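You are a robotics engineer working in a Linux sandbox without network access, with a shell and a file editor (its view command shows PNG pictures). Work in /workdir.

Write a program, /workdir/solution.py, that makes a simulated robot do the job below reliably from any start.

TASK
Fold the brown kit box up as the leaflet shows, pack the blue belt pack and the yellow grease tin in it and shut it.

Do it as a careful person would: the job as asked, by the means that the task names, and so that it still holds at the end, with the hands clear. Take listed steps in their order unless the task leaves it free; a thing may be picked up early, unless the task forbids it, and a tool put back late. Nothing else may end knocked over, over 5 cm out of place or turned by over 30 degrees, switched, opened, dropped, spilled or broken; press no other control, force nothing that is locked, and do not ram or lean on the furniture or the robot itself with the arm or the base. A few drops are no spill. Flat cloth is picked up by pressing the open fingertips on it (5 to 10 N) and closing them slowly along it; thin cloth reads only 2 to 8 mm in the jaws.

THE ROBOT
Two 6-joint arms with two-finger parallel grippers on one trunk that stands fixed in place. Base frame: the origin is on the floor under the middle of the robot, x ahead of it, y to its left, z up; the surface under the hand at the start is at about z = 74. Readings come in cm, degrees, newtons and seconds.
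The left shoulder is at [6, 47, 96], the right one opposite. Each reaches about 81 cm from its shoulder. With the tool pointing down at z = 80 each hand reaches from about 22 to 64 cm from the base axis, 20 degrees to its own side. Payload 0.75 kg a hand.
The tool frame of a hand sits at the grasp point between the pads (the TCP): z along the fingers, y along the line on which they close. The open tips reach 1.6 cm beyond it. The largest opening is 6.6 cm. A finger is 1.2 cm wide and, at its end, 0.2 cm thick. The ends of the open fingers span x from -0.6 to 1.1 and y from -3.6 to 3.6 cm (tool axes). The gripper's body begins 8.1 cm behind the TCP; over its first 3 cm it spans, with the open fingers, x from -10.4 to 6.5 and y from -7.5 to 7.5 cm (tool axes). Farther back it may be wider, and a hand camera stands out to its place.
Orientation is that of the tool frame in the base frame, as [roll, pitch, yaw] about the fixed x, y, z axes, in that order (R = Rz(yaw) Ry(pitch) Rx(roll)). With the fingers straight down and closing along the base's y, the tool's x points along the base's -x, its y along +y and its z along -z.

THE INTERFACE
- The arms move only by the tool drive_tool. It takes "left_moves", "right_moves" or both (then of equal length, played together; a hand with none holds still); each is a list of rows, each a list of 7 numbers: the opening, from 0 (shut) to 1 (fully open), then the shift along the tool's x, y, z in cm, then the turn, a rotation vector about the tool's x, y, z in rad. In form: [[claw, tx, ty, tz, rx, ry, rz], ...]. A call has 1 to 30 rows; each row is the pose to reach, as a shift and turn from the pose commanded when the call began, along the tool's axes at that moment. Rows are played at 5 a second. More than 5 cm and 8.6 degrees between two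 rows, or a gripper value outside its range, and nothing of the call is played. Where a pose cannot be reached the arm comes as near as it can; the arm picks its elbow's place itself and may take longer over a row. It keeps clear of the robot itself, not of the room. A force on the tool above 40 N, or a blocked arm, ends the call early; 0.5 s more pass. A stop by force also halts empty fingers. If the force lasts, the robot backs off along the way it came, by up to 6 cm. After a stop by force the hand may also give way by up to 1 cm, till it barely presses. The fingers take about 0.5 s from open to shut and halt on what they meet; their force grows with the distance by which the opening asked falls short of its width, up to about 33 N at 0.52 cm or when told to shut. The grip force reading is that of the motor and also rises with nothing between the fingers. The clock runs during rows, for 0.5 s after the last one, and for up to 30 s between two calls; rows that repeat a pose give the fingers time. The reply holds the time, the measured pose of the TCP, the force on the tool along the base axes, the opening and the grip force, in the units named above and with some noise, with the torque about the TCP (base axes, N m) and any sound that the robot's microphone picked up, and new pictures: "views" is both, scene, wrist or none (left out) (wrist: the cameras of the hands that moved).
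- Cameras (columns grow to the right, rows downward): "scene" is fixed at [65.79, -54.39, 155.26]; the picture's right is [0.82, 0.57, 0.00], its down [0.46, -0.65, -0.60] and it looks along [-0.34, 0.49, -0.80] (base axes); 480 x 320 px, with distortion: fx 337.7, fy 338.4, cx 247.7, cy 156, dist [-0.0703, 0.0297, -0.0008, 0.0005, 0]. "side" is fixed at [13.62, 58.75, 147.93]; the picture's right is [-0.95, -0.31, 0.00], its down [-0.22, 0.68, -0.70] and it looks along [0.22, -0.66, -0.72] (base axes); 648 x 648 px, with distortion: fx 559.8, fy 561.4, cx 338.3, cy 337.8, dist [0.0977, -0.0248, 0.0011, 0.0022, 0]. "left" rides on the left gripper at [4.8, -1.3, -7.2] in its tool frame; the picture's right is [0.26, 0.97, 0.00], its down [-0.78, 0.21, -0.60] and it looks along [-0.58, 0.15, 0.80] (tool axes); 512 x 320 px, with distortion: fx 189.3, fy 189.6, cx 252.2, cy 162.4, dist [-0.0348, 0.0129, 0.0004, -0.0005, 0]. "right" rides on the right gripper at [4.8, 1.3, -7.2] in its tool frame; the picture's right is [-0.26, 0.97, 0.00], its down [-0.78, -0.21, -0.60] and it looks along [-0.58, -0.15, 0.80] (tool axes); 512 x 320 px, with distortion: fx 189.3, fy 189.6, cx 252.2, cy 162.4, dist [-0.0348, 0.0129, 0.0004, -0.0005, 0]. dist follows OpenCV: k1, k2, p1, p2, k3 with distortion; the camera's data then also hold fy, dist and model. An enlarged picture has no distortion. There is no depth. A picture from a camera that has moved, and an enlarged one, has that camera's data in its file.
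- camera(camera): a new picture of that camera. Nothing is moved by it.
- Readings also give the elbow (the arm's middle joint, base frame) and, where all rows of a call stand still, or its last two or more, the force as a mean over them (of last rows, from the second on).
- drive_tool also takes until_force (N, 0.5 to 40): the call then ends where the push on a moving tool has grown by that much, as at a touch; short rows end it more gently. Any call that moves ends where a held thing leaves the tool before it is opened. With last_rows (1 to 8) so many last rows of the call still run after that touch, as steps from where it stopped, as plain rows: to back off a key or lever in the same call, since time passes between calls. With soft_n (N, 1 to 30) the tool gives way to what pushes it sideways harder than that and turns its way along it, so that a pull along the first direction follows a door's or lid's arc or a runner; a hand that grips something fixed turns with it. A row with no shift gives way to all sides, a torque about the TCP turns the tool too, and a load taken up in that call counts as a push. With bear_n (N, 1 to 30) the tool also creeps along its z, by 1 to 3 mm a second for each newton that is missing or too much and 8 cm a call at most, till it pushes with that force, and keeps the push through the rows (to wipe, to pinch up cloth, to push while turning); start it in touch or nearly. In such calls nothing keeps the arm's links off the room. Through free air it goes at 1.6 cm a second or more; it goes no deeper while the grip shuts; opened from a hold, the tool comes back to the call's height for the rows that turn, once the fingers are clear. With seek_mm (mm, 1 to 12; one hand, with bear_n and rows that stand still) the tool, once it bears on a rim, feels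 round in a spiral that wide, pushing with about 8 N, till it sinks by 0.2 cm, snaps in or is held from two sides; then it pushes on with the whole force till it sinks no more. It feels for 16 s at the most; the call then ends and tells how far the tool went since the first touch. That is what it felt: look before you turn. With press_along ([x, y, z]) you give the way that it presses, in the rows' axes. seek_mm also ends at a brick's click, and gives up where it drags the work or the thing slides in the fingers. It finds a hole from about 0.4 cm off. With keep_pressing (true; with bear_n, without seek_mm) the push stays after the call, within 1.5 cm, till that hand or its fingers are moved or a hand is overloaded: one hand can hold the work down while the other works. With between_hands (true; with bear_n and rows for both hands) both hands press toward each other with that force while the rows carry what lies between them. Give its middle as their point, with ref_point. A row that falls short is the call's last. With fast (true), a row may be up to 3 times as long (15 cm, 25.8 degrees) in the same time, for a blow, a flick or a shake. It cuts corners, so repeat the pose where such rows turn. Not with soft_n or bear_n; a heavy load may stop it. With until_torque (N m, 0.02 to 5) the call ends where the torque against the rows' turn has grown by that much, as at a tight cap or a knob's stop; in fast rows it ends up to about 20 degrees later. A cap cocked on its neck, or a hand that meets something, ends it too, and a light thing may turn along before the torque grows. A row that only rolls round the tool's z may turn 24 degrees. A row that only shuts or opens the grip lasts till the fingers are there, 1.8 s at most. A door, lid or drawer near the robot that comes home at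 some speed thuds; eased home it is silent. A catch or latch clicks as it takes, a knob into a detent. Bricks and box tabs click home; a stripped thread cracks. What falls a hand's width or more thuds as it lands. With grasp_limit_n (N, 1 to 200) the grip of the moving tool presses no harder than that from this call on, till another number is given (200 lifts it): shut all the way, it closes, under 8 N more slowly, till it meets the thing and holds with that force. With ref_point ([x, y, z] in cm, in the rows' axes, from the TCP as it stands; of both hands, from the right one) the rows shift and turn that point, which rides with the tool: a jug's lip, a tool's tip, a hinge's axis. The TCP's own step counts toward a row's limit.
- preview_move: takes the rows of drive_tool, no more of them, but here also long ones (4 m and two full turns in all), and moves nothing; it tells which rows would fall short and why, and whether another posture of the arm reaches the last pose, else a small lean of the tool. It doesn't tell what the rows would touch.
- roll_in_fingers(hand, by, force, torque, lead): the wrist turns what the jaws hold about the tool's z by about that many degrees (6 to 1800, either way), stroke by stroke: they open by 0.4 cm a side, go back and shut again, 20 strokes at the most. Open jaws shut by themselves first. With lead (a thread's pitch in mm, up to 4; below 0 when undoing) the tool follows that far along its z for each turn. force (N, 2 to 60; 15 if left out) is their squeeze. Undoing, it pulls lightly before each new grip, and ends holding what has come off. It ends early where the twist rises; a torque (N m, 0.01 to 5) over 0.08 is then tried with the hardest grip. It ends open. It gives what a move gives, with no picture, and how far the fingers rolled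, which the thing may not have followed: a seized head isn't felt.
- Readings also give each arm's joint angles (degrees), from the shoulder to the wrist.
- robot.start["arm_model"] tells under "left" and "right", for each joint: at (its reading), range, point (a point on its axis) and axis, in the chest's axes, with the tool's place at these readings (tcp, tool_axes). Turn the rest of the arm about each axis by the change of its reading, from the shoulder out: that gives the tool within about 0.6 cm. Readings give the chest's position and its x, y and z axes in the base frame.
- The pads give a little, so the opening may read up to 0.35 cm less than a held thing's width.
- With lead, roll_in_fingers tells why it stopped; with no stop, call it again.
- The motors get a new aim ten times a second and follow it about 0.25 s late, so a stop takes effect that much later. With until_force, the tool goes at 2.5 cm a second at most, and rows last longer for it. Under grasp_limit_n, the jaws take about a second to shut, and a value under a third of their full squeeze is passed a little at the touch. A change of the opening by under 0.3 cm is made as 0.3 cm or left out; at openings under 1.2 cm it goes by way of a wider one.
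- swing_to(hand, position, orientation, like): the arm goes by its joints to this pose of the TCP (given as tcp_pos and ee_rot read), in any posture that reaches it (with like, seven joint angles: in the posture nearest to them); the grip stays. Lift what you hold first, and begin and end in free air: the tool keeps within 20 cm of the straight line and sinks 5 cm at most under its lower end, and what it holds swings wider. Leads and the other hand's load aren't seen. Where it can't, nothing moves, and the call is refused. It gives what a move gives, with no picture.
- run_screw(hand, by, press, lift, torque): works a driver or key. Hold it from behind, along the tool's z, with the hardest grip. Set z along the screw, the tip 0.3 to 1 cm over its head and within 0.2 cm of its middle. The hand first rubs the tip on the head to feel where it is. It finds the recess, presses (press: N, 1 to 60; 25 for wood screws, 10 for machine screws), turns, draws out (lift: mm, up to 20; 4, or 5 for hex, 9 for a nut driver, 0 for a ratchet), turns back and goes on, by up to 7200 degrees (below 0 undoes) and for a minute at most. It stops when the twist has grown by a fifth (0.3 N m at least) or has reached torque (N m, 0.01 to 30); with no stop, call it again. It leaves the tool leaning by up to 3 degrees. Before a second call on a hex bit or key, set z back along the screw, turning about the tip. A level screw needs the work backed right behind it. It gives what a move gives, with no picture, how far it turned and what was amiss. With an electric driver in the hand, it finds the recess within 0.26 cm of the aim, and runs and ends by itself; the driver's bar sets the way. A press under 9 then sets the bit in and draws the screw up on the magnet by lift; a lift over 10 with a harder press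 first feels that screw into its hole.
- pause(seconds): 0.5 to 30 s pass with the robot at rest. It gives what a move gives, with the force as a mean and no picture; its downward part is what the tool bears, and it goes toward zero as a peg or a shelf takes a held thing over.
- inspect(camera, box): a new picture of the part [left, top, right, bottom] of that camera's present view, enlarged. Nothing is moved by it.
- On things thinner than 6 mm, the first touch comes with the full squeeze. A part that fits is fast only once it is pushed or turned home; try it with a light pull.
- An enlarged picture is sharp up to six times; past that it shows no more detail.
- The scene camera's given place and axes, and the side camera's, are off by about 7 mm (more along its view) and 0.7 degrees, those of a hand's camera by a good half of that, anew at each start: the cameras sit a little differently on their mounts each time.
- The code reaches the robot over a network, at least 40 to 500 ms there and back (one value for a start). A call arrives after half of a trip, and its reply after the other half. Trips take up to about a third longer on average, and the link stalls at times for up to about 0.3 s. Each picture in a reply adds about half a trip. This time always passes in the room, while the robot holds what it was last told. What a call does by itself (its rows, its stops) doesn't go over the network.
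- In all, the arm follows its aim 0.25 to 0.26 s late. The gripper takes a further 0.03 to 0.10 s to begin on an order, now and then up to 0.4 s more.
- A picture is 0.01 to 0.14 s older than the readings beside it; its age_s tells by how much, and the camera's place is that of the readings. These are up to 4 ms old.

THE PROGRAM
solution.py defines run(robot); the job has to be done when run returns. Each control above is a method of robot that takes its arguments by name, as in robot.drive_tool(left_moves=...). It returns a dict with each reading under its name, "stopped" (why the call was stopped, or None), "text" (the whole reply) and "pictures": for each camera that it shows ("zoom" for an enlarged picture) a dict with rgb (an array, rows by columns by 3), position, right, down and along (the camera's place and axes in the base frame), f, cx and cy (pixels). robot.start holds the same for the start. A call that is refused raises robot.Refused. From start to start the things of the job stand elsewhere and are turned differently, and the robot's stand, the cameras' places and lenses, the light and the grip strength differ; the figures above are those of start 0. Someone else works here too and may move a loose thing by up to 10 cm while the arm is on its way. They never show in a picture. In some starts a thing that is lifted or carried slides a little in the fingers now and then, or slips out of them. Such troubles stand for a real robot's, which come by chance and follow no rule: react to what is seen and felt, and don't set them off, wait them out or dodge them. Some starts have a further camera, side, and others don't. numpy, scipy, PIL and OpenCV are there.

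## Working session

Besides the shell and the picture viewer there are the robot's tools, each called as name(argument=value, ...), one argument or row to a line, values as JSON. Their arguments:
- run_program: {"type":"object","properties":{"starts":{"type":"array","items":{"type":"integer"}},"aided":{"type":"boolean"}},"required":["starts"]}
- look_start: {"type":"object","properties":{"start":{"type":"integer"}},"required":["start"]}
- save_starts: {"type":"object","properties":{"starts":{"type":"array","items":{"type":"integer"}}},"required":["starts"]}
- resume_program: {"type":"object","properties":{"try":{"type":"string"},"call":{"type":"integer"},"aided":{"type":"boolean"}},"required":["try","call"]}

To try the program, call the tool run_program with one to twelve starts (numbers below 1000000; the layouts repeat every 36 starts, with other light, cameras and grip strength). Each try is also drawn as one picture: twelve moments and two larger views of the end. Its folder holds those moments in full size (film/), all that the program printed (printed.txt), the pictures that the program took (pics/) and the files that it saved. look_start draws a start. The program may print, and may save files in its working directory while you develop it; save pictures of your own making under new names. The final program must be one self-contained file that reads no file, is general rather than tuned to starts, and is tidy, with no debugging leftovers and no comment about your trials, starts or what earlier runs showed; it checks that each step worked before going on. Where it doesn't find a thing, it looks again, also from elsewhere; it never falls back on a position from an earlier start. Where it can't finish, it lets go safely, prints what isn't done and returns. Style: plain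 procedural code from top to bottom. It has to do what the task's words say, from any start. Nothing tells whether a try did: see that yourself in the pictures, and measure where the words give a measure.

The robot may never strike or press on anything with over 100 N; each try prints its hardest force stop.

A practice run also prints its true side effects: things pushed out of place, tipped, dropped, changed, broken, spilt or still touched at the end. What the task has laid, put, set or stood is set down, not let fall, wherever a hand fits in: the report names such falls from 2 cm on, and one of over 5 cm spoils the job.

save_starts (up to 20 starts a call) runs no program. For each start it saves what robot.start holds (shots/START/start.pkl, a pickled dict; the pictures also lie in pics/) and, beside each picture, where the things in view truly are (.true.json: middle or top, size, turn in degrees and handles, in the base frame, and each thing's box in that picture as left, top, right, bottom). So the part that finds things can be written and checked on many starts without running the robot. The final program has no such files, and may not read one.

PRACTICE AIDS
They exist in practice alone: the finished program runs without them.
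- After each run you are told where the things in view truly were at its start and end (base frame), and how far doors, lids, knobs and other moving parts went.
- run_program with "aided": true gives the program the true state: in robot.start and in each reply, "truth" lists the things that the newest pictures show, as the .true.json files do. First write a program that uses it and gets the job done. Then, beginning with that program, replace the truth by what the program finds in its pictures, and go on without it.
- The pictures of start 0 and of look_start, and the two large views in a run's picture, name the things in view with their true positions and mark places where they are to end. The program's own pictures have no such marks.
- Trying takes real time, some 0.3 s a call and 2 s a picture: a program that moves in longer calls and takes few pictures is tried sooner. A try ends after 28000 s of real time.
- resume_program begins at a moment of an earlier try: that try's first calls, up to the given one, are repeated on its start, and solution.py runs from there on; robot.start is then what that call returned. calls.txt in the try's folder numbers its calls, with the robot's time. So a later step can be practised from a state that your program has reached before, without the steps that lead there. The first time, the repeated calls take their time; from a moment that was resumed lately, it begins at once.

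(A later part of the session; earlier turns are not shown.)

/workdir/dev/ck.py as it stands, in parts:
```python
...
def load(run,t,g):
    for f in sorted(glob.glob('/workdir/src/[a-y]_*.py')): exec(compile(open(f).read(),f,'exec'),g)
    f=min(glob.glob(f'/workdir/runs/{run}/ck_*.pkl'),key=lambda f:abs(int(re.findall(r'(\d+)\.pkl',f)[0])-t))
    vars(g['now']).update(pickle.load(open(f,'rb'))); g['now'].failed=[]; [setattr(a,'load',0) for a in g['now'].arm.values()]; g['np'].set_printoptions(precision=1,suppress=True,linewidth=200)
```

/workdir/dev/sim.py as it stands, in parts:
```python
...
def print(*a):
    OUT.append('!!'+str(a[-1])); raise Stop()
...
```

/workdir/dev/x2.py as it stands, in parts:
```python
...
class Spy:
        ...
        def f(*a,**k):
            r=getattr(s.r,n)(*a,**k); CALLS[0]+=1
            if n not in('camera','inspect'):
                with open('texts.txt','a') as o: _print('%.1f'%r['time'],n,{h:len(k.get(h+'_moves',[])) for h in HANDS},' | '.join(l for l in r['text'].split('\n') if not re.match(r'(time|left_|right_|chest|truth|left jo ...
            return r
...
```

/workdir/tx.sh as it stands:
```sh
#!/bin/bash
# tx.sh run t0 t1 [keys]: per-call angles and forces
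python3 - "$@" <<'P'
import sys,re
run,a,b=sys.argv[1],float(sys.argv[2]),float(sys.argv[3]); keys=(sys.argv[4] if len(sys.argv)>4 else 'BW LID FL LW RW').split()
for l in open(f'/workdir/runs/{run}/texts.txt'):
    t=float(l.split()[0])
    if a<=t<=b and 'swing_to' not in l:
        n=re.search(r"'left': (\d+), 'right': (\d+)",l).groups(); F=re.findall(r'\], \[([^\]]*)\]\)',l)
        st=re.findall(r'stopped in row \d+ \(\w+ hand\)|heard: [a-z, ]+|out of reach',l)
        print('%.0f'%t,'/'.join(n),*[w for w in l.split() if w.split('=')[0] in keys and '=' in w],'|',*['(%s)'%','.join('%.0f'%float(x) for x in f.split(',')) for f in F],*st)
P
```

```bash
cd /workdir; cat runs/080_start39/log.txt | cut -c1-200; ./tx.sh 080_start39 600 800 "FW WT IW W"; cat dev/x2.py
```

```text
  671 PLAN front r 1.9 (0,-14.6) (-0.2,0.5) 1 hold (0,5.5) (0.1,-0.7)
  751 DONE front LS=89/90 RS=89/90 LF=90/90 RF=90/90 LB=90/90 RB=90/90 FW=90/90 WT=85/90 IW=94/90 (38,-0,-13) e(-0.1,-0.0,0.8)
  751 END LS=89 RS=89 LF=90 RF=90 LB=90 RB=90 FW=90 WT=85 IW=94 [([39.9, -28.1, 75.0], -62.0, 0), ([59.2, -22.9, 75.0], 170.0, 0)]
676 0/15 WT=11 IW=30 W=6.6/6.6 | (3,-4,-2) (5,2,1)
682 26/0 FW=36 WT=11 IW=30 W=0.0/6.6 | (-4,3,4) (3,2,1)
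683 4/0 FW=36 WT=11 IW=30 W=0.0/6.6 | (-5,3,7) (3,2,0)
685 5/0 FW=36 WT=11 IW=30 W=0.0/6.6 | (-3,3,21) (3,2,1)
688 0/12 FW=36 WT=11 IW=30 W=0.0/6.6 | (-3,2,21) (-3,-5,0)
690 0/6 FW=36 WT=11 IW=30 W=0.0/6.0 | (-3,3,20) (1,1,4)
695 0/22 FW=91 WT=20 IW=57 W=0.0/4.3 | (-3,2,21) (-6,-8,4)
697 0/5 FW=89 WT=23 IW=77 W=0.0/4.0 | (-4,2,20) (-5,-5,4)
698 0/4 FW=91 WT=26 IW=91 W=0.0/3.7 | (-3,2,21) (-6,-6,5)
700 0/3 FW=89 WT=26 IW=111 W=0.0/3.3 | (-4,2,20) (-5,-5,4)
701 0/3 FW=90 WT=27 IW=117 W=0.0/3.0 | (-4,2,20) (-5,-4,6)
702 0/4 FW=90 WT=31 IW=119 W=0.0/3.1 | (-4,1,20) (-4,-4,9)
703 0/2 FW=90 WT=30 IW=122 W=0.0/3.0 | (-3,2,20) (0,2,4)
705 0/5 FW=91 WT=54 IW=124 W=0.0/0.9 | (-2,-1,20) (6,8,-5)
707 7/0 FW=90 WT=59 IW=120 W=0.0/0.8 | (5,-2,-5) (7,7,-4)
712 18/0 FW=90 WT=59 IW=120 W=0.0/0.8 | (0,-1,2) (5,6,-4)
713 5/0 FW=90 WT=60 IW=120 W=0.0/0.8 | (1,-2,8) (4,6,-6)
716 9/0 FW=90 WT=61 IW=119 W=0.0/0.8 | (1,-1,30) (4,5,-7)
717 0/4 FW=90 WT=68 IW=111 W=0.0/1.1 | (0,-2,28) (4,4,-4)
719 0/4 FW=90 WT=69 IW=111 W=0.0/0.8 | (2,-2,29) (3,3,-0)
720 0/4 FW=90 WT=69 IW=110 W=0.0/1.1 | (1,-1,30) (3,4,-4)
722 0/4 FW=90 WT=71 IW=109 W=0.0/0.8 | (1,-2,30) (2,4,-0)
724 0/4 FW=90 WT=71 IW=108 W=0.0/1.1 | (2,-1,29) (3,3,-2)
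725 0/4 FW=90 WT=71 IW=109 W=0.0/0.9 | (0,-1,29) (2,3,-1)
727 0/4 FW=90 WT=71 IW=108 W=0.0/1.2 | (1,-2,30) (3,3,-2)
728 0/4 FW=90 WT=72 IW=108 W=0.0/0.8 | (1,-0,29) (-3,-3,-0)
730 0/4 FW=90 WT=72 IW=107 W=0.0/1.1 | (-0,0,30) (2,3,-2)
732 0/4 FW=90 WT=72 IW=108 W=0.0/0.8 | (1,-1,30) (5,5,0)
734 10/0 FW=90 WT=73 IW=107 W=0.0/0.8 | (-0,-1,-3) (5,4,-1)
736 6/0 FW=90 WT=73 IW=108 W=0.0/0.8 | (-1,-0,8) (4,4,0)
738 9/0 FW=90 WT=74 IW=107 W=0.0/0.8 | (-0,-3,29) (4,3,-1)
740 0/4 FW=90 WT=85 IW=94 W=0.0/1.1 | (0,-0,24) (-2,-0,-2) heard: click, click 
742 0/9 FW=90 WT=85 IW=94 W=0.0/2.2 | (0,-0,24) (0,0,-3)
745 11/0 FW=90 WT=85 IW=94 W=0.0/2.2 | (-1,-1,-4) (1,0,-3)
751 0/21 FW=90 WT=85 IW=94 W=0.0/6.6 | (-1,-2,-3) (0,0,-4)

import traceback
sh=lambda n:n if isinstance(n,str) or n is None else n[0][0]+''.join('+-'[k<0] for k in n[1:])
def things_true(): upd(); return [(TR[n]['centre'],TR[n]['yaw'],TR[n].get('tilt')) for n in ('blue belt pack','yellow grease tin') if n in TR]
def both():
    upd(); o=[]
    for n,k in SH.items():
        t,m=TR.get(n,{}).get('now',0),now.angles[KEY[n]]
        if (abs(t-LASTA.get(k,(0,0))[0])>2.5 or abs(m-LASTA.get(k,(0,0))[1])>4): o.append('%s=%.0f/%.0f'%(k,t,m)); LASTA[k]=(t,m)
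    return ' '.join(o)
LASTA={}
def boxerr():
    b=tbox()
    if not b: return ''
    e=deg(now.box)-vec(*b[0],b[1]); e[2]=(e[2]+180)%360-180
    return '(%.0f,%.0f,%.0f) e(%.1f,%.1f,%.1f)'%(*deg(now.box),*e)
STRICT=[False]; FAILS=[]
class Enough(Exception): pass
def _act(r,plan):
    n=plan.job.name; ok=n not in still_open(['front'] if n=='top' else [n])
    log('DONE' if ok else 'FAILED',sh(n),both(),boxerr())
    if not ok:
        snap(); FAILS.append(n)
        if STRICT[0] or len(FAILS)>4: raise Enough()
for _n in ('raise_panel','turn_ear','lift_front','lock_front','shut_lid'): hook(_n,after=_act)
WORK={k:(a,globals()[b.__name__],c) for k,(a,b,c) in WORK.items()}
def _hold(plan):
    s=plan.stops[0]; log('PLAN',sh(plan.job.name),plan.hand[0],'%.1f'%plan.cost,v1(s.tip[:2]),v1(s.R[:2,2]),s.side,'hold',v1(plan.helps[0][0].tip[:2]),v1(plan.helps[0][0].R[:2,2]))
hook('take_hold',before=_hold,after=lambda r,p: r or log('HOLD FAILED'))
v1=lambda v:'('+','.join(('%.1f'%x).replace('.0','').replace('-0,','0,') for x in v)+')'
LF=[None,None]
hook('fit_outline',after=lambda r,*a: LF.__setitem__(0,r))
hook('guess_shape',after=lambda r,sht,n,e: LF.__setitem__(1,[*r[0].values(),r[1]]))
def _rb(r,shot,names,m):
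    if not r: log('  read_box failed',shot.n,shot.hand,sh(names),'share %.2f'%LF[0].share,LF[0].count,names and np.array(LF[1]))
hook('read_box',after=_rb)
hook('slide_box',before=lambda g: log('SLIDE to',v1(deg(g))))
hook('drag',after=lambda r,h,g: log('  drag',boxerr()))
hook('prise_once',after=lambda r,*a: log('  prise %.0f'%r))
hook('hoist_lid',after=lambda r,*a: log('  lift',angs(),'|',mine()))
hook('carry',after=lambda r,t,*a: log('CARRY',t.name,r,deg(t.pose),things_true()))
hook('look_at_thing',after=lambda r,t: log('  seen',t.name,deg(t.pose),deg(pose_in_box(t.pose))))
hook('survey',after=lambda r: log('leaflet',now.leaflet.foot,'edge',now.edge.axes[:,0],'%.1f'%now.edge.distance,[deg(t.pose) for t in now.things]))
_print=print
def print(*a,**k):
    if 'file' in k: return _print(*a,**k)
    _print(*a); log('PRINT',*a)
    if a[0].startswith('Trying'):
        FAILS.append(0)
        if STRICT[0] or len(FAILS)>4: raise Enough()
_run=run
def run(robot):
    try: _run(robot)
    except Enough: pass
    except Exception: log(traceback.format_exc()); raise
    finally: log('END',angs(),things_true()); dump()
import copy,base64
def _ck(*a):
    st={k:v for k,v in vars(now).items() if k not in ('robot','reading','failed')}
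    pickle.dump(st,open('ck_%d_%.0f.pkl'%(CALLS[0],now.reading['time']),'wb'))
CALLS=[0]
hook('look_at_box',after=_ck); hook('survey',after=_ck); hook('look_at_thing',after=_ck)
def snap(tag=''):
    for c in ('scene','side'):
        cam=now.robot.start['pictures'].get(c) if 'pictures' in now.robot.start else None
        cam=cam or SNAPCAM.get(c)
        if not cam: continue
        eye,axes=given_pose(cam); u=project(cam,(world(0,SNAPY[0],5)-eye)@axes); r=cam['f']*19/length(world(0,0,0)-eye)
        H,W=(320,480) if c=='scene' else (648,648)
        b=[int(max(0,u[0]-r)),int(max(0,u[1]-r)),int(min(W,u[0]+r)),int(min(H,u[1]+r))]
        cv2.imwrite('snap_%04.0f%s_%s.png'%(now.reading['time'],tag,c),now.robot.inspect(camera=c,box=b)['pictures']['zoom']['rgb'][...,::-1])
SNAPCAM={}; SNAPY=[4]
_play=play
def play(*a,**k):
    try: return _play(*a,**k)
    except Trouble: snap(); raise
VERBOSE=set(); INOP=[None]
_follow=follow
def some(keys): return ' '.join(w for w in angs().split() if w.split('=')[0] in keys.split())
def heard(): return re.findall('heard:.*',now.reading['text'])
def follow(hand,stops,pace=0.8,**o):
    if INOP[0] is None: return _follow(hand,stops,pace,**o)
    for i,s in enumerate(stops):
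        _follow(hand,[s],pace,**{**o,'rest':o.get('rest',1) if i==len(stops)-1 else 0})
        log('    ',hand[0],s.tip,'off',tip_at(hand,s.side)-s.tip,'w %.1f'%jaws(hand),some(INOP[0]),*heard())
def verbose(fn,keys,cond=lambda p:True):
    def b(p,*a):
        if cond(p): upd(now.robot.camera(camera='scene')); INOP[0]=keys
    hook(fn,before=b,after=lambda *a: INOP.__setitem__(0,None))
    global WORK; WORK={k:(a,globals()[b.__name__],c) for k,(a,b,c) in WORK.items()}
def restore(robot,blob,n):
    CALLS[0]=n
    for c in ('scene','side'):
        try: SNAPCAM[c]=robot.camera(camera=c)['pictures'][c]; CALLS[0]+=1
        except robot.Refused: pass
    vars(now).update(pickle.loads(base64.b64decode(blob))); now.robot=Spy(robot); now.reading=robot.start; now.failed=[]; now.shut=False
    for a in now.arm.values(): a.load=0
class Spy:
    def __init__(s,r): s.r=r; s.Refused=r.Refused; s.start=r.start
    def __getattr__(s,n):
        def f(*a,**k):
            r=getattr(s.r,n)(*a,**k); CALLS[0]+=1
            if n not in('camera','inspect'):
                with open('texts.txt','a') as o: _print('%.1f'%r['time'],n,{h:len(k.get(h+'_moves',[])) for h in HANDS},' | '.join(l for l in r['text'].split('\n') if not re.match(r'(time|left_|right_|chest|truth|left joints|right joints)',l)),(upd(r),angs0())[1],'W=%.1f/%.1f'%tuple(r[h+'_gripper_width'] for h in HANDS),*[(r[h+'_joint angles'],r[h+'_force']) for h in HANDS],file=o)
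            return r
        return f
_run2=run
def run(robot): _run2(Spy(robot))

def angs0(): return ' '.join(f"{s}={TR[n]['now']:.0f}" for n,s in SH.items() if n in TR and abs(TR[n]['now'])>0.9)
```

```bash
cd /workdir; cat src/j_pack.py src/k_lid.py
```

```text
# ---------------------------------------------------------------- carrying the loose things

GRIP_SKEWS = (0, 14, -14, 28, -28, 42, -42)
RELEASE = 5.9  # how far the jaws open to let a thing go


def pose_in_box(pose):
    return vec(*in_box(vec(*pose[:2], TABLE))[:2], pose[2] - now.box[2])


def grasps(thing, poses, floor, width):
    """For each hand and skew, the cheapest way down to a thing that lies in one of some poses of the box frame."""
    def stops(x, y, heading, skew):
        R = along_edge(rot_z(heading)[:, 1], skew, 1, 0)
        tip = vec(x, y, floor + tip_drop(R)) + 0.9 * R[:, 2] * (1, 1, 0)
        return [stop(tip + UP * height, R, width / OPENING, bends={}) for height in (8.5 - floor, 0.3)]

    headings = np.radians(np.arange(0, 360, 180 if thing.size[0] > OPENING else 20))
    options = list(product(poses, headings, GRIP_SKEWS))
    ways = bundle([(abs(skew) / 80, stops(x, y, yaw + heading, skew)) for (x, y, yaw), heading, skew in options],
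                  [(raised(card_points()),)] * 2)
    others = [other for other in now.things if other is not thing]
    return {(hand, options[i][2]): SimpleNamespace(cost=cost, stops=ways.stops[i], pose=options[i][0])
            for hand in HANDS for i, cost in list(zip(*rate(hand, ways, now.box, others)[:2]))[::-1]}


def plan_carry(thing, targets, floor):
    """The hand, the way to take a thing and the way to set it down level in one of some poses; or None."""
    picks, puts = grasps(thing, [pose_in_box(thing.pose)], 0, OPENING), grasps(thing, targets, floor, RELEASE)
    best = min(picks.keys() & puts.keys(), key=lambda key: (picks[key].cost + puts[key].cost, key), default=None)
    return best and (best[0], picks[best], puts[best])


def carry(thing, targets, floor):
    """Take a thing and set it down in one of some poses; tell whether it stayed in the fingers till then."""
    def holding():
        return abs(jaws(hand) - (thing.size[1] - 0.2)) < 0.6

    def gripping(s, push=0):
        return stop(s.tip, s.R, 0, 0, -push * UP)

    hand, pick, put = plan_carry(thing, targets, floor)
    retire(OTHER[hand])
    approach(hand, pick.stops[0], 0)
    follow(hand, pick.stops, rest=2)
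    if tip_at(hand)[2] - pick.stops[1].tip[2] < 0.9:
        follow(hand, [gripping(pick.stops[1])], rest=4)
    held = holding()
    if held:
        others, now.things = now.things, [other for other in now.things if other is not thing]
        now.arm[hand].load = thing.size[0] / 2 + 1
        try:
            follow(hand, [gripping(pick.stops[0])], 1.2, carrying=True)
            play({hand: route(hand, inverse(hand, *in_world(gripping(put.stops[0]))[:2]), 0)}, carrying=True)
            follow(hand, [gripping(put.stops[1], 2)], rest=2, carrying=True)
            held = holding()
        except Trouble:
            held = False
        now.things, now.arm[hand].load = others, 0
    p, R = forward(hand, now.arm[hand].q)
    height = put.stops[0].tip[2] - tip_at(hand)[2]
    play({hand: line(hand, [(p, R, RELEASE / OPENING)])}, rest=3)
    play({hand: line(hand, [(p + UP * max(height, 0), R, RELEASE / OPENING)])}, rest=0)
    if held:
        thing.pose = vec(*world(*put.pose[:2], 0)[:2], put.pose[2] + now.box[2])
    return held


def free_places(thing, keep_clear):
    """Poses in the box frame, nearest to the robot's middle, where a thing can lie away from some points."""
    spots = grid(range(24, 60, 3), range(-42, 43, 3), (TABLE,))
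    R, t = box_axes()
    taken = np.vstack([keep_clear, card_points() @ R.T + t])
    free = cKDTree(taken[:, :2]).query(spots[:, :2])[0] > thing.size[0] / 2 + 4
    free &= (table_gap(spots) > 6) & (leaflet_gap(spots) > 9)
    free &= ((spots @ now.edge.axes >= now.edge.low) & (spots @ now.edge.axes <= now.edge.high))[:, :2].all(1)
    for other in now.things:
        free &= thing_gap(other, spots) > (8 if other is not thing else 1)
    spots = sorted(spots[free], key=lambda spot: length(spot - (38, 0, TABLE)) + 0.5 * length(spot[:2] - thing.pose[:2]))
    return [pose_in_box(vec(x, y, yaw)) for x, y, _ in spots[:10] for yaw in np.radians((0, 45, 90, 135))]


def set_aside(thing, keep_clear):
    """Put a thing on a free place of the table; tell whether that worked."""
    for _ in range(3):
        look_at_thing(thing)
        places = free_places(thing, keep_clear)
        if not (places and plan_carry(thing, places, 0)):
            return False
        if carry(thing, places, 0):
            return True
    return False


def lies_inside(thing):
    x, y, yaw = pose_in_box(thing.pose)
    half = np.abs(rot_z(yaw)) @ thing.size / 2 if thing.size[0] > OPENING else thing.size / 2
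    return abs(x) + half[0] < 9.5 and abs(y - 0.3) + half[1] < 7.3


def pack(thing):
    """Put a thing on the box's floor, in the half that is free, and see that it lies there."""
    for _ in range(7):
        look_at_thing(thing)
        if lies_inside(thing):
            now.packed.append(thing.name)
            return
        taken = [np.sign(pose_in_box(other.pose)[0]) for other in now.things if other.name in now.packed]
        targets = [vec(3.6 * s, 0.4, np.pi / 2) for s in (1, -1) if s not in taken]
        if plan_carry(thing, targets, CARD):
            carry(thing, targets, CARD)
            look_at_box()
        elif not set_aside(thing, np.zeros((0, 3))):
            break
    raise Trouble("the %s can't be put in the box" % thing.name)

# ---------------------------------------------------------------- shutting the lid

SWING = ((14, 0), (22, 2), (30, 5), (42, 7), (54, 8), (66, 9), (78, 10), (90, 11),
         (90, 25), (90, 40), (90, 54))  # the back wall's and the lid's creases on the way over
TUCK = ((54, 68, 3.2), (54, 85, 3.2), (54, 102, 3.2), (55, 116, 3.2), (64, 116, 3.1), (72, 115, 2.8),
        (78, 109, 2.3))  # the lid's and the flap's creases on the way in, and how far from its fold the flap is pushed


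def hoist_stops(skew, side):
    """Pinch the flap and lift the flat lid by it till the back wall's crease gives; then let it down again."""
    def at(angle, lean, width, rise=0, pull=0, checked=False):
        tip = vec(0, 7.65, CARD / 2) + 19.6 * spoke(BACK, angle) + (1.9 + rise) * spoke(BACK, 90 - lean)
        return stop(tip, along_edge(BACK, skew, side, lean), width / OPENING, 0, pull * spoke(BACK, angle),
                    {"back": angle, "flap": 90 - lean - angle} if checked else None)

    return ([at(0, 15, 5.5, 3.8), at(0, 15, 5.5, checked=True), at(0, 15, 0)]
            + [at(a, 15 - 0.66 * a, 0, 0, 2, a == 75) for a in np.linspace(12, 75, 7)]
            + [at(a, 15 - 0.66 * a, 0) for a in (62, 49, 36, 23)] + [at(20, 0, 3), at(20, 0, 3, 4.5)])


def under_lid(R, back, lid, force=1.0, checked=False):
    """Shut fingers behind the lid, some way down from the flap's fold. While the lid is flatter than
    the fingers lean, it is their side that carries the fold."""
    A, t = placements({**now.angles, "back": back, "lid": lid})["lid"]
    depth = np.interp(back + lid, (100, 144), (4.2, 5.8))
    if back + lid < 63:
        tip = A @ vec(0, 27.36, 0) + t + 0.3 * BACK + depth * turn(vec(np.radians(21), 0, 0)) @ R[:, 2]
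    else:
        tip = A @ vec(0, 27.36 - depth, -0.25) + t
    return stop(tip, R, 0, 0, force * spoke(BACK, back + lid + 90), {"back": back, "lid": lid} if checked else None)


def lid_stops(skew, side):
    """Once the lid stays up a little, the fingers get under it, swing it over and press it down."""
    R = along_edge(BACK, skew, side, 48)
    return (hoist_stops(skew, side) + [stop((0, 31, 2), R, 0, bends={"back": 20})]
            + [under_lid(R, back, lid, np.interp(lid, (0, 11, 40), (0, 1, 2.5)), lid in (8, 25)) for back, lid in SWING]
            + [under_lid(R, 90, lid, 4, lid == 78) for lid, _, _ in TUCK[3:]]
            + [under_lid(R, 90, lid, 3) for lid in (84, 90)])


def guide_stops(skew, side, lean):
    """The other hand holds the box by its front wall, with the fingertips across it so that they stay out of its
    seams. Then it goes round the flap's edge, and pushes on the flap's face so that it passes behind that wall."""
    def on_flap(lid, flap, depth, off=0):
        A, t = placements({**now.angles, "back": 90, "lid": lid, "flap": flap})["flap"]
        tip = A @ vec(0, 27.25 + depth, 0) + t - (tip_drop(A.T @ R) + off) * A[:, 2]
        return stop(tip, R, 0, 0, A[:, 2] * max(flap - 70, 0) / 14, {} if (lid, flap, depth) == TUCK[3] else None)

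    R = along_edge(-BACK, skew, side, lean) @ rot_z(np.pi / 2)
    return ([stop((0, -6.9, 5.6 + tip_drop(R)), R, 0, 0, (0, 4, -15), {})]
            + [stop((0, y, z), R, 0) for y, z in ((-7, 6.5), (-7.5, 7.3), (-11, 8))]
            + [stop((0, -11.8, 14), R, 0, bends={}), on_flap(*TUCK[0], 3)] + [on_flap(*row) for row in TUCK])


def lid_job(name, state):
    ways = [(abs(skew) / 40, lid_stops(skew, side)) for skew, side in product(SKEWS[:5], (1, -1))]
    holds = [(abs(skew) / 60 + (lean < 45) * 0.1, guide_stops(skew, side, lean))
             for skew, side, lean in product(SKEWS[:7], (1, -1), (38, 46))]
    job = make_job(name, ways, holds, state)
    job.helps[0][0].costs = dict.fromkeys(HANDS, vec(*(cost for cost, _ in holds)))  # these fingers are meant to touch
    return job


def hoist_lid(hand, stops):
    """Lift the flat lid by its flap, if the pads feel that, and see how the lid stands afterwards."""
    approach(hand, stops[0], 0.1)
    follow(hand, stops[:3], rest=3)
    if jaws(hand) > 0.08:
        follow(hand, stops[3:], 1.0, rest=0)
        now.angles["back"] = 20
    else:
        follow(hand, stops[1::-1], rest=0)
    look_at_box("back")


def tuck_flap(hand, lowering, steering):
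    """Push the flap in and lower the lid, both hands in step; tell whether both kept to their paths."""
    guide, kept = OTHER[hand], True
    now.arm[guide].hold = None
    follow(guide, steering[1:9], 0.7, rest=0)
    for low, steer in zip(lowering, steering[9:]):
        play({hand: line(hand, [in_world(low)], 0.5), guide: line(guide, [in_world(steer)], 0.5)})
        push_home(hand, low, 7, 0.4)
        kept = tip_at(hand)[2] < low.tip[2] + 0.8 and tip_at(guide)[1] > steer.tip[1] - 1
        if not kept:
            break
    follow(guide, [stop(steer.tip + (0, -4.5, 3.5), steer.R, 0)], 0.5)
    return kept


def shut_lid(plan):
    """Swing the lid over, steer its flap in and press it down, and see whether it stays shut."""
    hand, guide = plan.hand, OTHER[plan.hand]
    if now.angles["back"] < 13:
        for name in WINGS:
            look_at_box(name)
        if still_open(WINGS):
            return
        hoist_lid(hand, plan.stops[:16])
    if now.angles["back"] < 13 or not now.arm[guide].hold:
        return
    passed = sum(back + lid < now.angles["back"] + now.angles["lid"] - 22 for back, lid in SWING[:-1])
    swing, flap = plan.stops[17 + passed:28], now.angles["flap"]
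    entry = stop(swing[0].tip + 7 * BACK, swing[0].R, 0)
    approach(hand, entry, 0.5)
    follow(hand, [entry] + swing, 1.0)
    push_home(hand, swing[-1], 5, 0.4)
    down = tuck_flap(hand, plan.stops[28:32], plan.helps[0])
    if down:
        follow(hand, plan.stops[32:], 0.4, rest=2)
        push_home(hand, plan.stops[-1], 8, 0.2)
        down = tip_at(hand)[2] < plan.stops[-1].tip[2] + 0.7
        follow(hand, [stop(plan.stops[-1].tip + 3 * UP, entry.R, 0)], 0.3)
        now.angles.update(back=90, lid=90, flap=90)
    else:
        follow(hand, plan.stops[27:22:-1] + [stop(plan.stops[23].tip + 12 * BACK, entry.R, 0)])
        now.angles.update(back=54, lid=40)
    retire(guide)
    retire(hand)
    look_at_box("lid")
    now.shut = down and now.angles["lid"] > 84 and now.angles["back"] > 82
    now.angles["flap"] = 90 if now.shut else flap
```

```bash
cd /workdir; cat dev/sim.py; cat dev/pl.py; python3 -c "
import pickle,numpy as np
L=pickle.load(open('v/layouts.pkl','rb'))
np.set_printoptions(precision=1,suppress=True,linewidth=200)
print(type(L)); 
k=list(L)[0] if isinstance(L,dict) else 0
print(L[k])"
```

```text
import sys,os
os.environ['OMP_NUM_THREADS']='1'; os.environ['OPENBLAS_NUM_THREADS']='1'
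exec(open('dev/pl.py').read())
cv2.setNumThreads(1)
OUT=[]; rng=np.random.default_rng(0)
def look_at_box(name=None): pass
def look_at_thing(t): pass
def let_go(h): now.arm[h].hold=None
def retire(h): let_go(h); now.arm[h].q=rest_joints(h)
def take_hold(plan):
    now.arm[plan.hand].hold=None; now.arm[OTHER[plan.hand]].hold=plan.helps[0][0]; return True
def drag(holds,goal):
    d=goal-now.box; now.box=goal-d*rng.uniform(0,.15,3)+rng.normal(0,1,3)*(.3,.3,.015); OUT.append('>'+f(now.box))
def carry(thing,targets,floor):
    hand,pick,put=plan_carry(thing,targets,floor); thing.pose=vec(*world(*put.pose[:2],0)[:2],put.pose[2]+now.box[2])
    OUT.append('%s%s:%.1f/%.1f'%('IN' if floor else 'ASIDE'+f(thing.pose),thing.name[0],pick.cost,put.cost)); return True
COSTS=[]
def fake_op(plan):
    n=plan.job.name; k=kind(n); OUT.append('%s%s:%.1f'%(sh(n),plan.hand[0].upper(),plan.cost)); COSTS.append(plan.cost)
    if k=='side': now.angles.update({n:rng.uniform(88,96),**ears_of(n,-40)})
    if k=='ear': now.angles[n]=90
    if k=='top': now.angles.update(rolled(rng.uniform(30,42),rng.uniform(42,62)))
    if k=='front': now.angles.update(rolled(90,180)); now.locked=[n]
    if k=='wing': now.angles[n]=92
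    if k=='flap': now.angles[n]=73
    if k=='lid': now.shut=True
    now.box=now.box+rng.normal(0,1,3)*(.2,.2,.01)
WORK={k:(a,fake_op,c) for k,(a,b,c) in WORK.items()}
class Stop(Exception): pass
def print(*a):
    OUT.append('!!'+str(a[-1])); raise Stop()
def sim(s,seed=0):
    global rng
    rng=np.random.default_rng(seed*100+s); OUT.clear(); COSTS.clear(); setup(s); now.shut=False
    for h in HANDS: now.arm[h].load=0; retire(h)
    if abs(now.edge.axes[0,0])>.9: now.edge.distance=max(now.edge.distance,min(19,now.edge.low[0]+1)); now.edge.axes=np.eye(3); R,t=box_axes(); ly=np.vstack([card_points()@R.T+t]+[vec(*q.pose[:2],TABLE) for q in now.things]); now.edge.low,now.edge.high=ly.min(0),ly.max(0); now.edge.distance=min(19,ly[:,0].min()+3)
    t0=time.process_time(); ok=True; OUT.append(f(now.box))
    try:
        for st in STEPS()[1:]: st[1](*st[2:])
    except Stop: ok=False
    except Trouble as e: ok=False; OUT.append('!!'+str(e))
    sys.stdout.write('%2d %s max%.1f %3.0fs %s\n'%(s,'ok  ' if ok else 'FAIL',max(COSTS+[0]),time.process_time()-t0,' '.join(OUT))); sys.stdout.flush()
src=open('src/l_run.py').read(); a=src.index('    steps = ['); b=src.index('    try:',a)
exec('def STEPS():\n'+src[a:b]+'    return steps\n')
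if __name__=='__main__':
    for s in sys.argv[2:]: sim(int(s),int(sys.argv[1]))
exec(open('dev/vis.py').read())
L=pickle.load(open('v/layouts.pkl','rb'))
f=lambda p:'(%.0f,%.0f,%.0f)'%(p[0],p[1],np.degrees(p[2]))
sh=lambda n:n if isinstance(n,str) else n[0][0]+''.join('+-'[k<0] for k in n[1:])
def setup(s):
    fake(s); l=L[s]; now.box=vec(*l['box']); now.packed=[]; now.failed=[]; now.locked=[]
    x,y,yaw=l['leaflet']; now.leaflet=SimpleNamespace(foot=vec(x,y,TABLE),axes=rot_z(yaw)@turn((np.radians(63),0,0)),doubt=.6)
    now.things=[SimpleNamespace(name=n,size=SIZES[n],pose=vec(*p)) for n,p in zip(SIZES,l['things'])]
    A=rot_z(yaw+np.pi/2); R,t=box_axes(); ly=np.vstack([card_points()@R.T+t]+[vec(*q.pose[:2],TABLE) for q in now.things])@A
    now.edge=SimpleNamespace(axes=A,distance=min(A[:,0]@now.leaflet.foot-42,ly[:,0].min()-3),low=ly.min(0),high=ly.max(0))
def state_for(stage):
    st=dict.fromkeys(PANELS,0.0)
    if stage>=1: st.update({n:88 for n in SIDES}); st.update({n:-38 for n in EARS})
    if stage>=2: st.update({n:84 for n in EARS})
    if stage>=3: st.update(rolled(38,42))
    if stage>=4: st.update(rolled(90,180))
    if stage>=5: st.update({n:90 for n in WINGS}); st['flap']=75
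    return st
<class 'dict'>
{'box': array([44.4,  8.2,  3.1]), 'leaflet': array([61.9,  6.2, -1.5]), 'things': [array([ 38.4, -34.8,  -0.9]), array([ 24.2, -13.8,  -1.1])]}
```

```bash
cd /workdir; cat src/f_look.py
```

```text
# ---------------------------------------------------------------- choosing where to look from

def attitudes(tilts, spins):
    """The tool's axes for fingers that lean from straight down by some angles, every way round."""
    return np.array([turn(np.radians(tilt) * rot_z(heading)[0]) @ DOWN @ rot_z(spin) for tilt in tilts
                     for heading in np.linspace(0, 2 * np.pi, 1 + tilt // 3, endpoint=False)
                     for spin in np.linspace(0, 2 * np.pi, spins, endpoint=False)])


VIEWING = attitudes((0, 14, 28), 10)


def vantages(hand, eyes):
    """For each of some places, the postures in free air that put a hand's camera there."""
    card = raised(card_points())
    for eye in eyes:
        q = inverse(hand, eye - VIEWING @ now.arm[hand].camera.at, VIEWING)
        q = q[np.isfinite(joint_cost(q))]
        q = q[free_gap(hand, q, 1, card) > 3] if len(q) else q
        if len(q):
            yield eye, q


def shown(hand, eye, q, points):
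    """Which points a hand's camera would show from each of some postures."""
    other = now.arm[OTHER[hand]]
    pixels = project(now.arm[hand].camera.cam, (points - eye) @ camera_pose(hand, q)[1])
    clear = cv2.erode(past_fingers(hand, OPENING), np.ones((15, 15)))
    return sample(clear, pixels, 0) * in_sight(eye, points, balls(OTHER[hand], other.q, other.grip))


def telling_spots(eye, name, angle):
    """The spots on the table that would look different from an eye if a crease had another angle."""
    differing = silhouette(eye, now.angles, 0.7) != silhouette(eye, {**now.angles, name: angle}, 0.7)
    return np.argwhere(differing.T[..., None]) * 0.7 - (REACH, REACH, 0)


def box_views(hand, name=None):
    """Postures for a look at the box, and how well each would tell its pose and the angle of one crease."""
    R, t = box_axes()
    qs, merits = [np.zeros((0, 6))], [np.zeros(0)]
    for eye, q in vantages(hand, grid(range(-12, 13, 6), range(-14, 29, 7), (25, 33)) @ R.T + t):
        _, _, points, out = outline(in_box(eye), now.angles)
        seen = shown(hand, eye, q, points @ R.T + t)
        pulls = np.c_[out, (points[:, 0] * out[:, 1] - points[:, 1] * out[:, 0]) / 12]
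        pulls *= (np.where(points[:, 2] < 1, 25, 12) / length(points - in_box(eye)))[:, None]
        merit = np.log(np.linalg.eigvalsh(np.einsum("vp,pi,pj->vij", seen, pulls, pulls))[:, 0] + 0.1)
        if name:
            angle = now.angles[name]
            areas = [shown(hand, eye, q, telling_spots(in_box(eye), name, other) @ R.T + t).sum(1) / 2
                     for other in ((angle - 15, 0) if angle > 15 else (angle + 20, angle + 60))]
            merit += 1.5 * np.log(0.5 + np.min(areas, 0).clip(0, 15))
        qs.append(q)
        merits.append(merit - 0.5 * joint_cost(q))
    return np.vstack(qs), np.concatenate(merits)


def thing_views(hand, thing):
    """Postures for a look at a loose thing, the better the more nearly from above."""
    centre = vec(*thing.pose[:2], TABLE + 1)
    ring = centre + grid((-1, 0, 1), (-1, 0, 1), (0,)) * (thing.size / 2 + 1) @ rot_z(thing.pose[2]).T
    qs, merits = [np.zeros((0, 6))], [np.zeros(0)]
    for eye, q in vantages(hand, centre + grid(range(-18, 13, 6), range(-18, 19, 6), (21, 28))):
        qs.append(q)
        merits.append(shown(hand, eye, q, ring).sum(1) - length(eye - centre) / 5 - 0.5 * joint_cost(q))
    return np.vstack(qs), np.concatenate(merits)


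def pictures_from(views, count):
    """Take pictures from the best of some postures of either hand, each time from somewhere else."""
    views = {hand: (q, merits - 0.25 * length(q - now.arm[hand].q)) for hand, (q, merits) in views.items() if len(q)}
    for _ in range(count if views else 0):
        hand = max(views, key=lambda h: views[h][1].max())
        q, merits = views[hand]
        card = raised(card_points())
        best = np.argsort(-merits)[:60]
        best = best[free_gap(hand, q[best], 1, card) > 2]
        if len(best):
            travel(hand, q[best[0]], 1, rest=3)
            yield shoot(hand)
        merits -= 3 * np.exp(-length(q - now.arm[hand].q) / 0.5) + (len(best) == 0)


# ---------------------------------------------------------------- keeping track of the work

def free_hands():
    return [hand for hand in HANDS if not now.arm[hand].hold]


def read_box(shot, name, margin):
    """Update the box's pose and creases from a picture, if it bears them out. A named crease may be far
    from what is expected, and has to be told by some margin."""
    before, better_by = (now.box, now.angles), margin
    for far in (3, 12):
        now.box = search(shot, before[0], far)
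        for _ in range(2 if name else 1):
            if name:
                shape, better_by = guess_shape(shot, name, before[1])
                now.angles = {**now.angles, **shape}
            loose = [crease for crease, angle in now.angles.items() if angle != 0 and crease not in now.locked]
            fit = fit_outline(shot, now.box, (1, 1, 0.15, 0.25, 0.25, 3), loose)
            now.box = pose_of(fit)
        if fit.share > 0.7 and fit.count > 35 and better_by >= margin:
            now.angles = fit.angles
            for thing in now.things:
                seen = spot_thing(shot, thing.name)
                if seen and length(seen.pose[:2] - thing.pose[:2]) > 2:
                    thing.pose = seen.pose
            return True
        now.box, now.angles = before
    return False


def look_at_box(name=None):
    """See where the box is and how it is folded, from more places if need be."""
    for count, margin in ((2, 5), (3, 4), (4, -np.inf)):
        views = {hand: box_views(hand, name) for hand in free_hands()}
        if any(read_box(shot, name, margin) for shot in pictures_from(views, count)):
            return
        for hand in HANDS:
            retire(hand)
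    raise Trouble("the box can't be made out")


def look_at_thing(thing):
    """See where a loose thing is: from close by, or else in a new look round."""
    def find(shots):
        for shot in shots:
            seen = spot_thing(shot, thing.name)
            if seen:
                thing.pose = seen.pose
                return True
        return False

    for _ in range(2):
        expected = thing.pose
        views = {hand: thing_views(hand, thing) for hand in free_hands()}
        if not (find(pictures_from(views, 3)) or find(look_round(0)) or find(look_round(1))):
            raise Trouble("the %s can't be found" % thing.name)
        if length(thing.pose[:2] - expected[:2]) < 3:
            return


# ---------------------------------------------------------------- the first look round

def look_round(attempt):
    """Pictures of the whole table from high over it."""
    for hand in HANDS:
        let_go(hand)
        travel(hand, rest_joints(hand, z=107), 1)
    for hand in HANDS[::-1]:
        s, aside = SIGN[hand], (0, 7, -7)[attempt]
        for x, y, tilt, heading, spin in ((26, 28, 0, 0, 0), (35, 27, 18, 0, -25), (30, 14, 32, 0, 0),
                                          (34, 6, 15, 40, 10), (28, 10, 0, 0, 40)):
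            R = turn(np.radians(tilt) * rot_z(np.radians(s * heading - 90))[:, 0]) @ DOWN @ rot_z(np.radians(s * spin))
            travel(hand, inverse(hand, vec(x + abs(aside) / 2, -s * (y + aside), 109), R), 1, rest=3)
            yield shoot(hand)
        travel(hand, rest_joints(hand, z=107), 1)


def fit_blank(shots, pose, far):
    fits = [fit_outline(shot, search(shot, pose, far) if far else pose, (2, 2, 1.5, 3, 3, 3)) for shot in shots]
    return [fit for fit in fits if fit.share > 0.75 and fit.count > 45]


def find_blank(shots):
    """Find the flat blank anywhere in reach, and which of its ends is the lid."""
    middle, turns = vec(38, 5, 0), np.radians(np.arange(0, 360, 5))
    scores = sum(maximum_filter(score, (3, 5, 5), mode=("wrap", "nearest", "nearest")) + 0.2 * score
                 for score in (matches(shot, middle, turns, 26) for shot in shots))
    first = best_match(scores, middle, turns)
    second = best_match(scores * (np.cos(middle[2] + turns - first[2]) < -0.9)[:, None, None], middle, turns)
    now.box, fits = max(((pose, fit_blank(shots, pose, 6)) for pose in (first, second)),
                        key=lambda found: sum(fit.count for fit in found[1]))
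    return fits


def calibrate(fits):
    """Find the joints' offsets, the cameras' true places and the blank's pose that agree with all pictures."""
    seen = []
    for fit in fits:
        eye, axes = viewpoint(fit.shot)
        lever = np.eye(6)
        lever[:3, 3:] = np.radians(np.cross((eye - fit.origin) @ fit.axes, np.eye(3)).T)
        spread = np.linalg.inv(fit.information) + lever @ np.diag(np.repeat((0.05, 0.15), 3) ** 2) @ lever.T
        seen.append((fit.shot, (fit.origin - eye) @ axes, axes.T @ fit.axes, np.linalg.inv(np.linalg.cholesky(spread))))
    doubt = np.tile(np.r_[np.radians(np.full(6, 2)), 0.25, 0.25, 0.7, np.radians(np.full(3, 0.4))], 2)

    def misses(x):
        R, t = box_axes(now.box + x[24:])
        errors = dict(zip(HANDS, (x[:24] * doubt).reshape(2, 12)))
        rows = [x[:24]]
        for shot, origin, blank, weight in seen:
            eye, axes = camera_pose(shot.hand, shot.q + errors[shot.hand][:6], errors[shot.hand][6:])
            rows.append(weight @ np.r_[(eye + axes @ origin - t) @ R, np.degrees(rotvec_of(R.T @ axes @ blank))])
        return np.concatenate(rows)

    x = least_squares(misses, least_squares(misses, np.zeros(27)).x, loss="soft_l1", f_scale=2).x
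    now.box = now.box + x[24:]
    for hand, error in zip(HANDS, (x[:24] * doubt).reshape(2, 12)):
        arm = now.arm[hand]
        arm.q = arm.q + error[:6] - arm.offset
        arm.offset, arm.camera.error = error[:6], error[6:]


def close_pictures(hand, taken):
    """Pictures of the blank from postures that differ as much as can be."""
    q, merits = box_views(hand)
    q = q[merits > merits.max() - 1.3] if len(q) else q
    chosen = [shot.q for shot in taken if shot.hand == hand] + [now.arm[hand].q]
    for _ in range(6 if len(q) else 0):
        chosen.append(q[cdist(q * (2, 2, 2, 1, 1.5, 0.7), np.array(chosen) * (2, 2, 2, 1, 1.5, 0.7)).min(1).argmax()])
    left, shots = chosen[-6:], []
    while left:
        travel(hand, left.pop(np.argmin(length(np.array(left) - now.arm[hand].q))), 1, rest=3)
        shots.append(shoot(hand))
    retire(hand)
    return shots


def survey():
    """Find the blank, the leaflet, the table's edge and the two things, and calibrate the arms on the blank."""
    for attempt in range(3):
        shots = list(look_round(attempt))
        fits = find_blank(shots)
        if {fit.shot.hand for fit in fits} != set(HANDS):
            continue
        calibrate(fits)
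        now.leaflet = find_leaflet(shots, 2.5)
        for hand in HANDS:
            shots += close_pictures(hand, shots)
        calibrate(fit_blank(shots, now.box, 3))
        fits = fit_blank(shots, now.box, 0)
        if len(fits) < 12 or max(length(fit.origin - box_axes()[1]) for fit in fits) > 1.5:
            continue
        calibrate(fits)
        now.leaflet = None
        sightings = [[seen for seen in (spot_thing(shot, name) for shot in shots) if seen] for name in SIZES]
        if all(sightings):
            now.things = [min(seen, key=lambda thing: thing.slant) for seen in sightings]
            now.leaflet = find_leaflet(shots, 0.6)
            now.edge = find_table_edge(shots)
            return
    raise Trouble("the blank and the things to pack can't be made out")
```

```bash
cd /workdir; python3 -c "
import pickle,numpy as np
L=pickle.load(open('v/layouts.pkl','rb'))
for k in sorted(L):
    l=L[k]; f=lambda p:'(%3.0f,%3.0f,%4.0f)'%(p[0],p[1],np.degrees(p[2]))
    print(k,'box',f(l['box']),'leaf',f(l['leaflet']),*[f(t) for t in l['things']])
"; grep -n "def find_table_edge" -A28 src/e_see.py; grep -n "^def " src/e_see.py
```

```text
0 box ( 44,  8, 176) leaf ( 62,  6, -85) ( 38,-35, -54) ( 24,-14, -62)
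1 box ( 40, 12,   7) leaf ( 58,  8, -86) ( 24,-26,  13) ( 43,-13, -49)
2 box ( 26,  1,  20) leaf ( 57, -5, -77) ( 38,-39, -76) ( 33,-27,  11)
3 box ( 39,  2,  22) leaf ( 66,  9, -92) ( 40,-28, -62) ( 59,-23, 170)
4 box ( 36,  4, -33) leaf ( 63,  2, -88) ( 29,-40, -84) ( 51,-38, -98)
5 box ( 32, -2, -26) leaf ( 55, -6, -94) ( 30,-29, 138) ( 43,-32,  33)
6 box ( 39, 19,   6) leaf ( 65, 12, -93) ( 32,-28, 122) ( 45,-15,  48)
7 box ( 36, 14,-154) leaf ( 63, 17, -79) ( 32,-37, -64) ( 40,-26, -74)
8 box ( 42,  5,   9) leaf ( 63, 19, -95) ( 31,-28, -57) ( 44,-32, -87)
9 box ( 36, 12,  47) leaf ( 48, 38, -49) ( 52,-18,  48) ( 59, -9, 153)
10 box ( 39, 17,  -6) leaf ( 66, 17, -94) ( 40,-25,-156) ( 37, -9, 170)
11 box ( 28, 11,  14) leaf ( 51, 37, -44) ( 52, -1, -88) ( 54, 22,-114)
12 box ( 34,  7, -30) leaf ( 64,  6, -92) ( 45,-22,-167) ( 23,-32,  97)
13 box ( 34,  7,  34) leaf ( 57,  4, -97) ( 26,-27,-145) ( 45,-16, -74)
14 box ( 38, 10, -19) leaf ( 62,  8, -88) ( 42,-18,  74) ( 27,-22, 164)
15 box ( 43,  5,  -3) leaf ( 73, 11, -93) ( 53,-20,-176) ( 51,-31,-117)
16 box ( 45,  4,  -4) leaf ( 63,  6, -99) ( 35,-30,  -5) ( 52,-40, -64)
17 box ( 33,  4,  17) leaf ( 56,  5,-101) ( 42,-27,  36) ( 26,-25,  34)
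18 box ( 34, 13,  31) leaf ( 48, 25, -46) ( 57,-14, 172) ( 58,  7,-154)
19 box ( 38,  5,  -9) leaf ( 57,  3,-102) ( 34,-28,  93) ( 45,-23, -48)
20 box ( 41,  4, -29) leaf ( 68,-10, -87) ( 39,-22,-156) ( 51,-36,  73)
21 box ( 44, -1,  17) leaf ( 63,  4, -84) ( 27,-40, 162) ( 38,-25,  99)
22 box ( 32,  0, -10) leaf ( 53, 15, -87) ( 28,-29,  70) ( 52,-18,  13)
23 box ( 36,  3,  11) leaf ( 61,  6, -89) ( 40,-36,  58) ( 56,-21, -32)
24 box ( 36,  1, -33) leaf ( 66,  9, -92) ( 42,-27, -16) ( 26,-27, -48)
25 box ( 39,  0,   5) leaf ( 65, -2, -86) ( 40,-23, -13) ( 43,-33,  32)
26 box ( 43,  9, -33) leaf ( 73, 13, -95) ( 61,-28,-174) ( 59, -9, 162)
27 box ( 31, 18,  56) leaf ( 63, 34, -47) ( 54,-19, -51) ( 51, -6,-143)
28 box ( 39, 17,-175) leaf ( 69, 12, -82) ( 40,-25,  94) ( 48,-22, -57)
29 box ( 35, 11,  45) leaf ( 67, 10, -89) ( 35,-21,-135) ( 29,-33,  97)
30 box ( 44,  2,  -1) leaf ( 60,  5, -99) ( 49,-26,-175) ( 23,-26,  32)
31 box ( 41, -1, -21) leaf ( 70, -5, -98) ( 45,-31,  81) ( 56,-17,   0)
32 box ( 35,  1,  15) leaf ( 58,  1, -96) ( 35,-37, 112) ( 40,-22, 121)
33 box ( 44, 14,   6) leaf ( 74, -0, -93) ( 49,-23, 117) ( 62, -9,-140)
34 box ( 46,  3,   0) leaf ( 70,  9, -80) ( 34,-30, -52) ( 47,-26, 177)
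35 box ( 41,  1,  10) leaf ( 61, 12, -89) ( 34,-35, -49) ( 22,-21, 154)
312:def find_table_edge(shots):
313-    """The table's near edge, as a straight step in brightness that all pictures put in the same place,
314-    and along its axes the part of the table that is known from what lies on it."""
315-    R, t = box_axes()
316-    lying = np.vstack([card_points() @ R.T + t] + [vec(*thing.pose[:2], TABLE) for thing in now.things])
317-    best = -np.inf, None
318-    for heading in np.arctan2(*now.leaflet.axes[1::-1, 1]) + np.radians(np.arange(-18, 19, 1.5)):
319-        axes = rot_z(heading)
320-        nearest = (lying @ axes[:, 0]).min()
321-        inward = np.arange(nearest - 24, nearest + 2, 0.3)
322-        points = (grid(inward, t @ axes[:, 1] + np.arange(-45, 25, 2.0), (TABLE,)) @ axes.T).reshape(len(inward), -1, 3)
323-        total, count = 0, 0
324-        for shot in shots:
325-            pixels = pixels_of(shot, points)
326-            grey = (cardness(shot, pixels) < -0.5) & in_sight(viewpoint(shot)[0], points, shot.beside)
327-            light = np.log(sample(shot.rgb[..., 1], pixels) + 1)
328-            both = grey[:-4] & grey[4:]
329-            total, count = total + both * np.clip(light[4:] - light[:-4], -0.2, 0.2), count + both
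330-        step = np.abs(total / (count + 1)).sum(1) / ((count > 0).sum(1) + 8)
331-        if step.max() > best[0]:
332-            best = step.max(), axes, inward[step.argmax() + 2]
333-    _, axes, distance = best
334-    return SimpleNamespace(axes=axes, distance=distance, low=(lying @ axes).min(0), high=(lying @ axes).max(0))
335-
4:def project(cam, points):
15:def sample(image, pixels, order=1):
19:def given_pose(cam):
23:def note_camera(hand, cam):
30:def camera_pose(hand, q, error=None):
37:def past_fingers(hand, width):
49:def develop(hand, cam):
65:def shoot(hand):
69:def viewpoint(shot):
73:def pixels_of(shot, points):
78:def in_sight(eye, points, beside):
87:def cardness(shot, pixels):
97:def make_rim():
113:def folded(panels, points, angles):
118:def shadow(eye, points):
123:def silhouette(eye, angles, cell):
132:def outline(eye, angles):
147:def ground(shot, pose, cell, reach=REACH):
156:def matches(shot, pose, turns, far):
169:def best_match(scores, pose, turns):
175:def search(shot, pose, far):
180:def shapes(name):
191:def guess_shape(shot, name, expected):
202:def find_edges(shot, pixels, normals, reach):
216:def fit_outline(shot, pose, doubt, loose=()):
252:def pose_of(fit):
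263:def find_leaflet(shots, doubt):
289:def spot_thing(shot, name):
312:def find_table_edge(shots):
```

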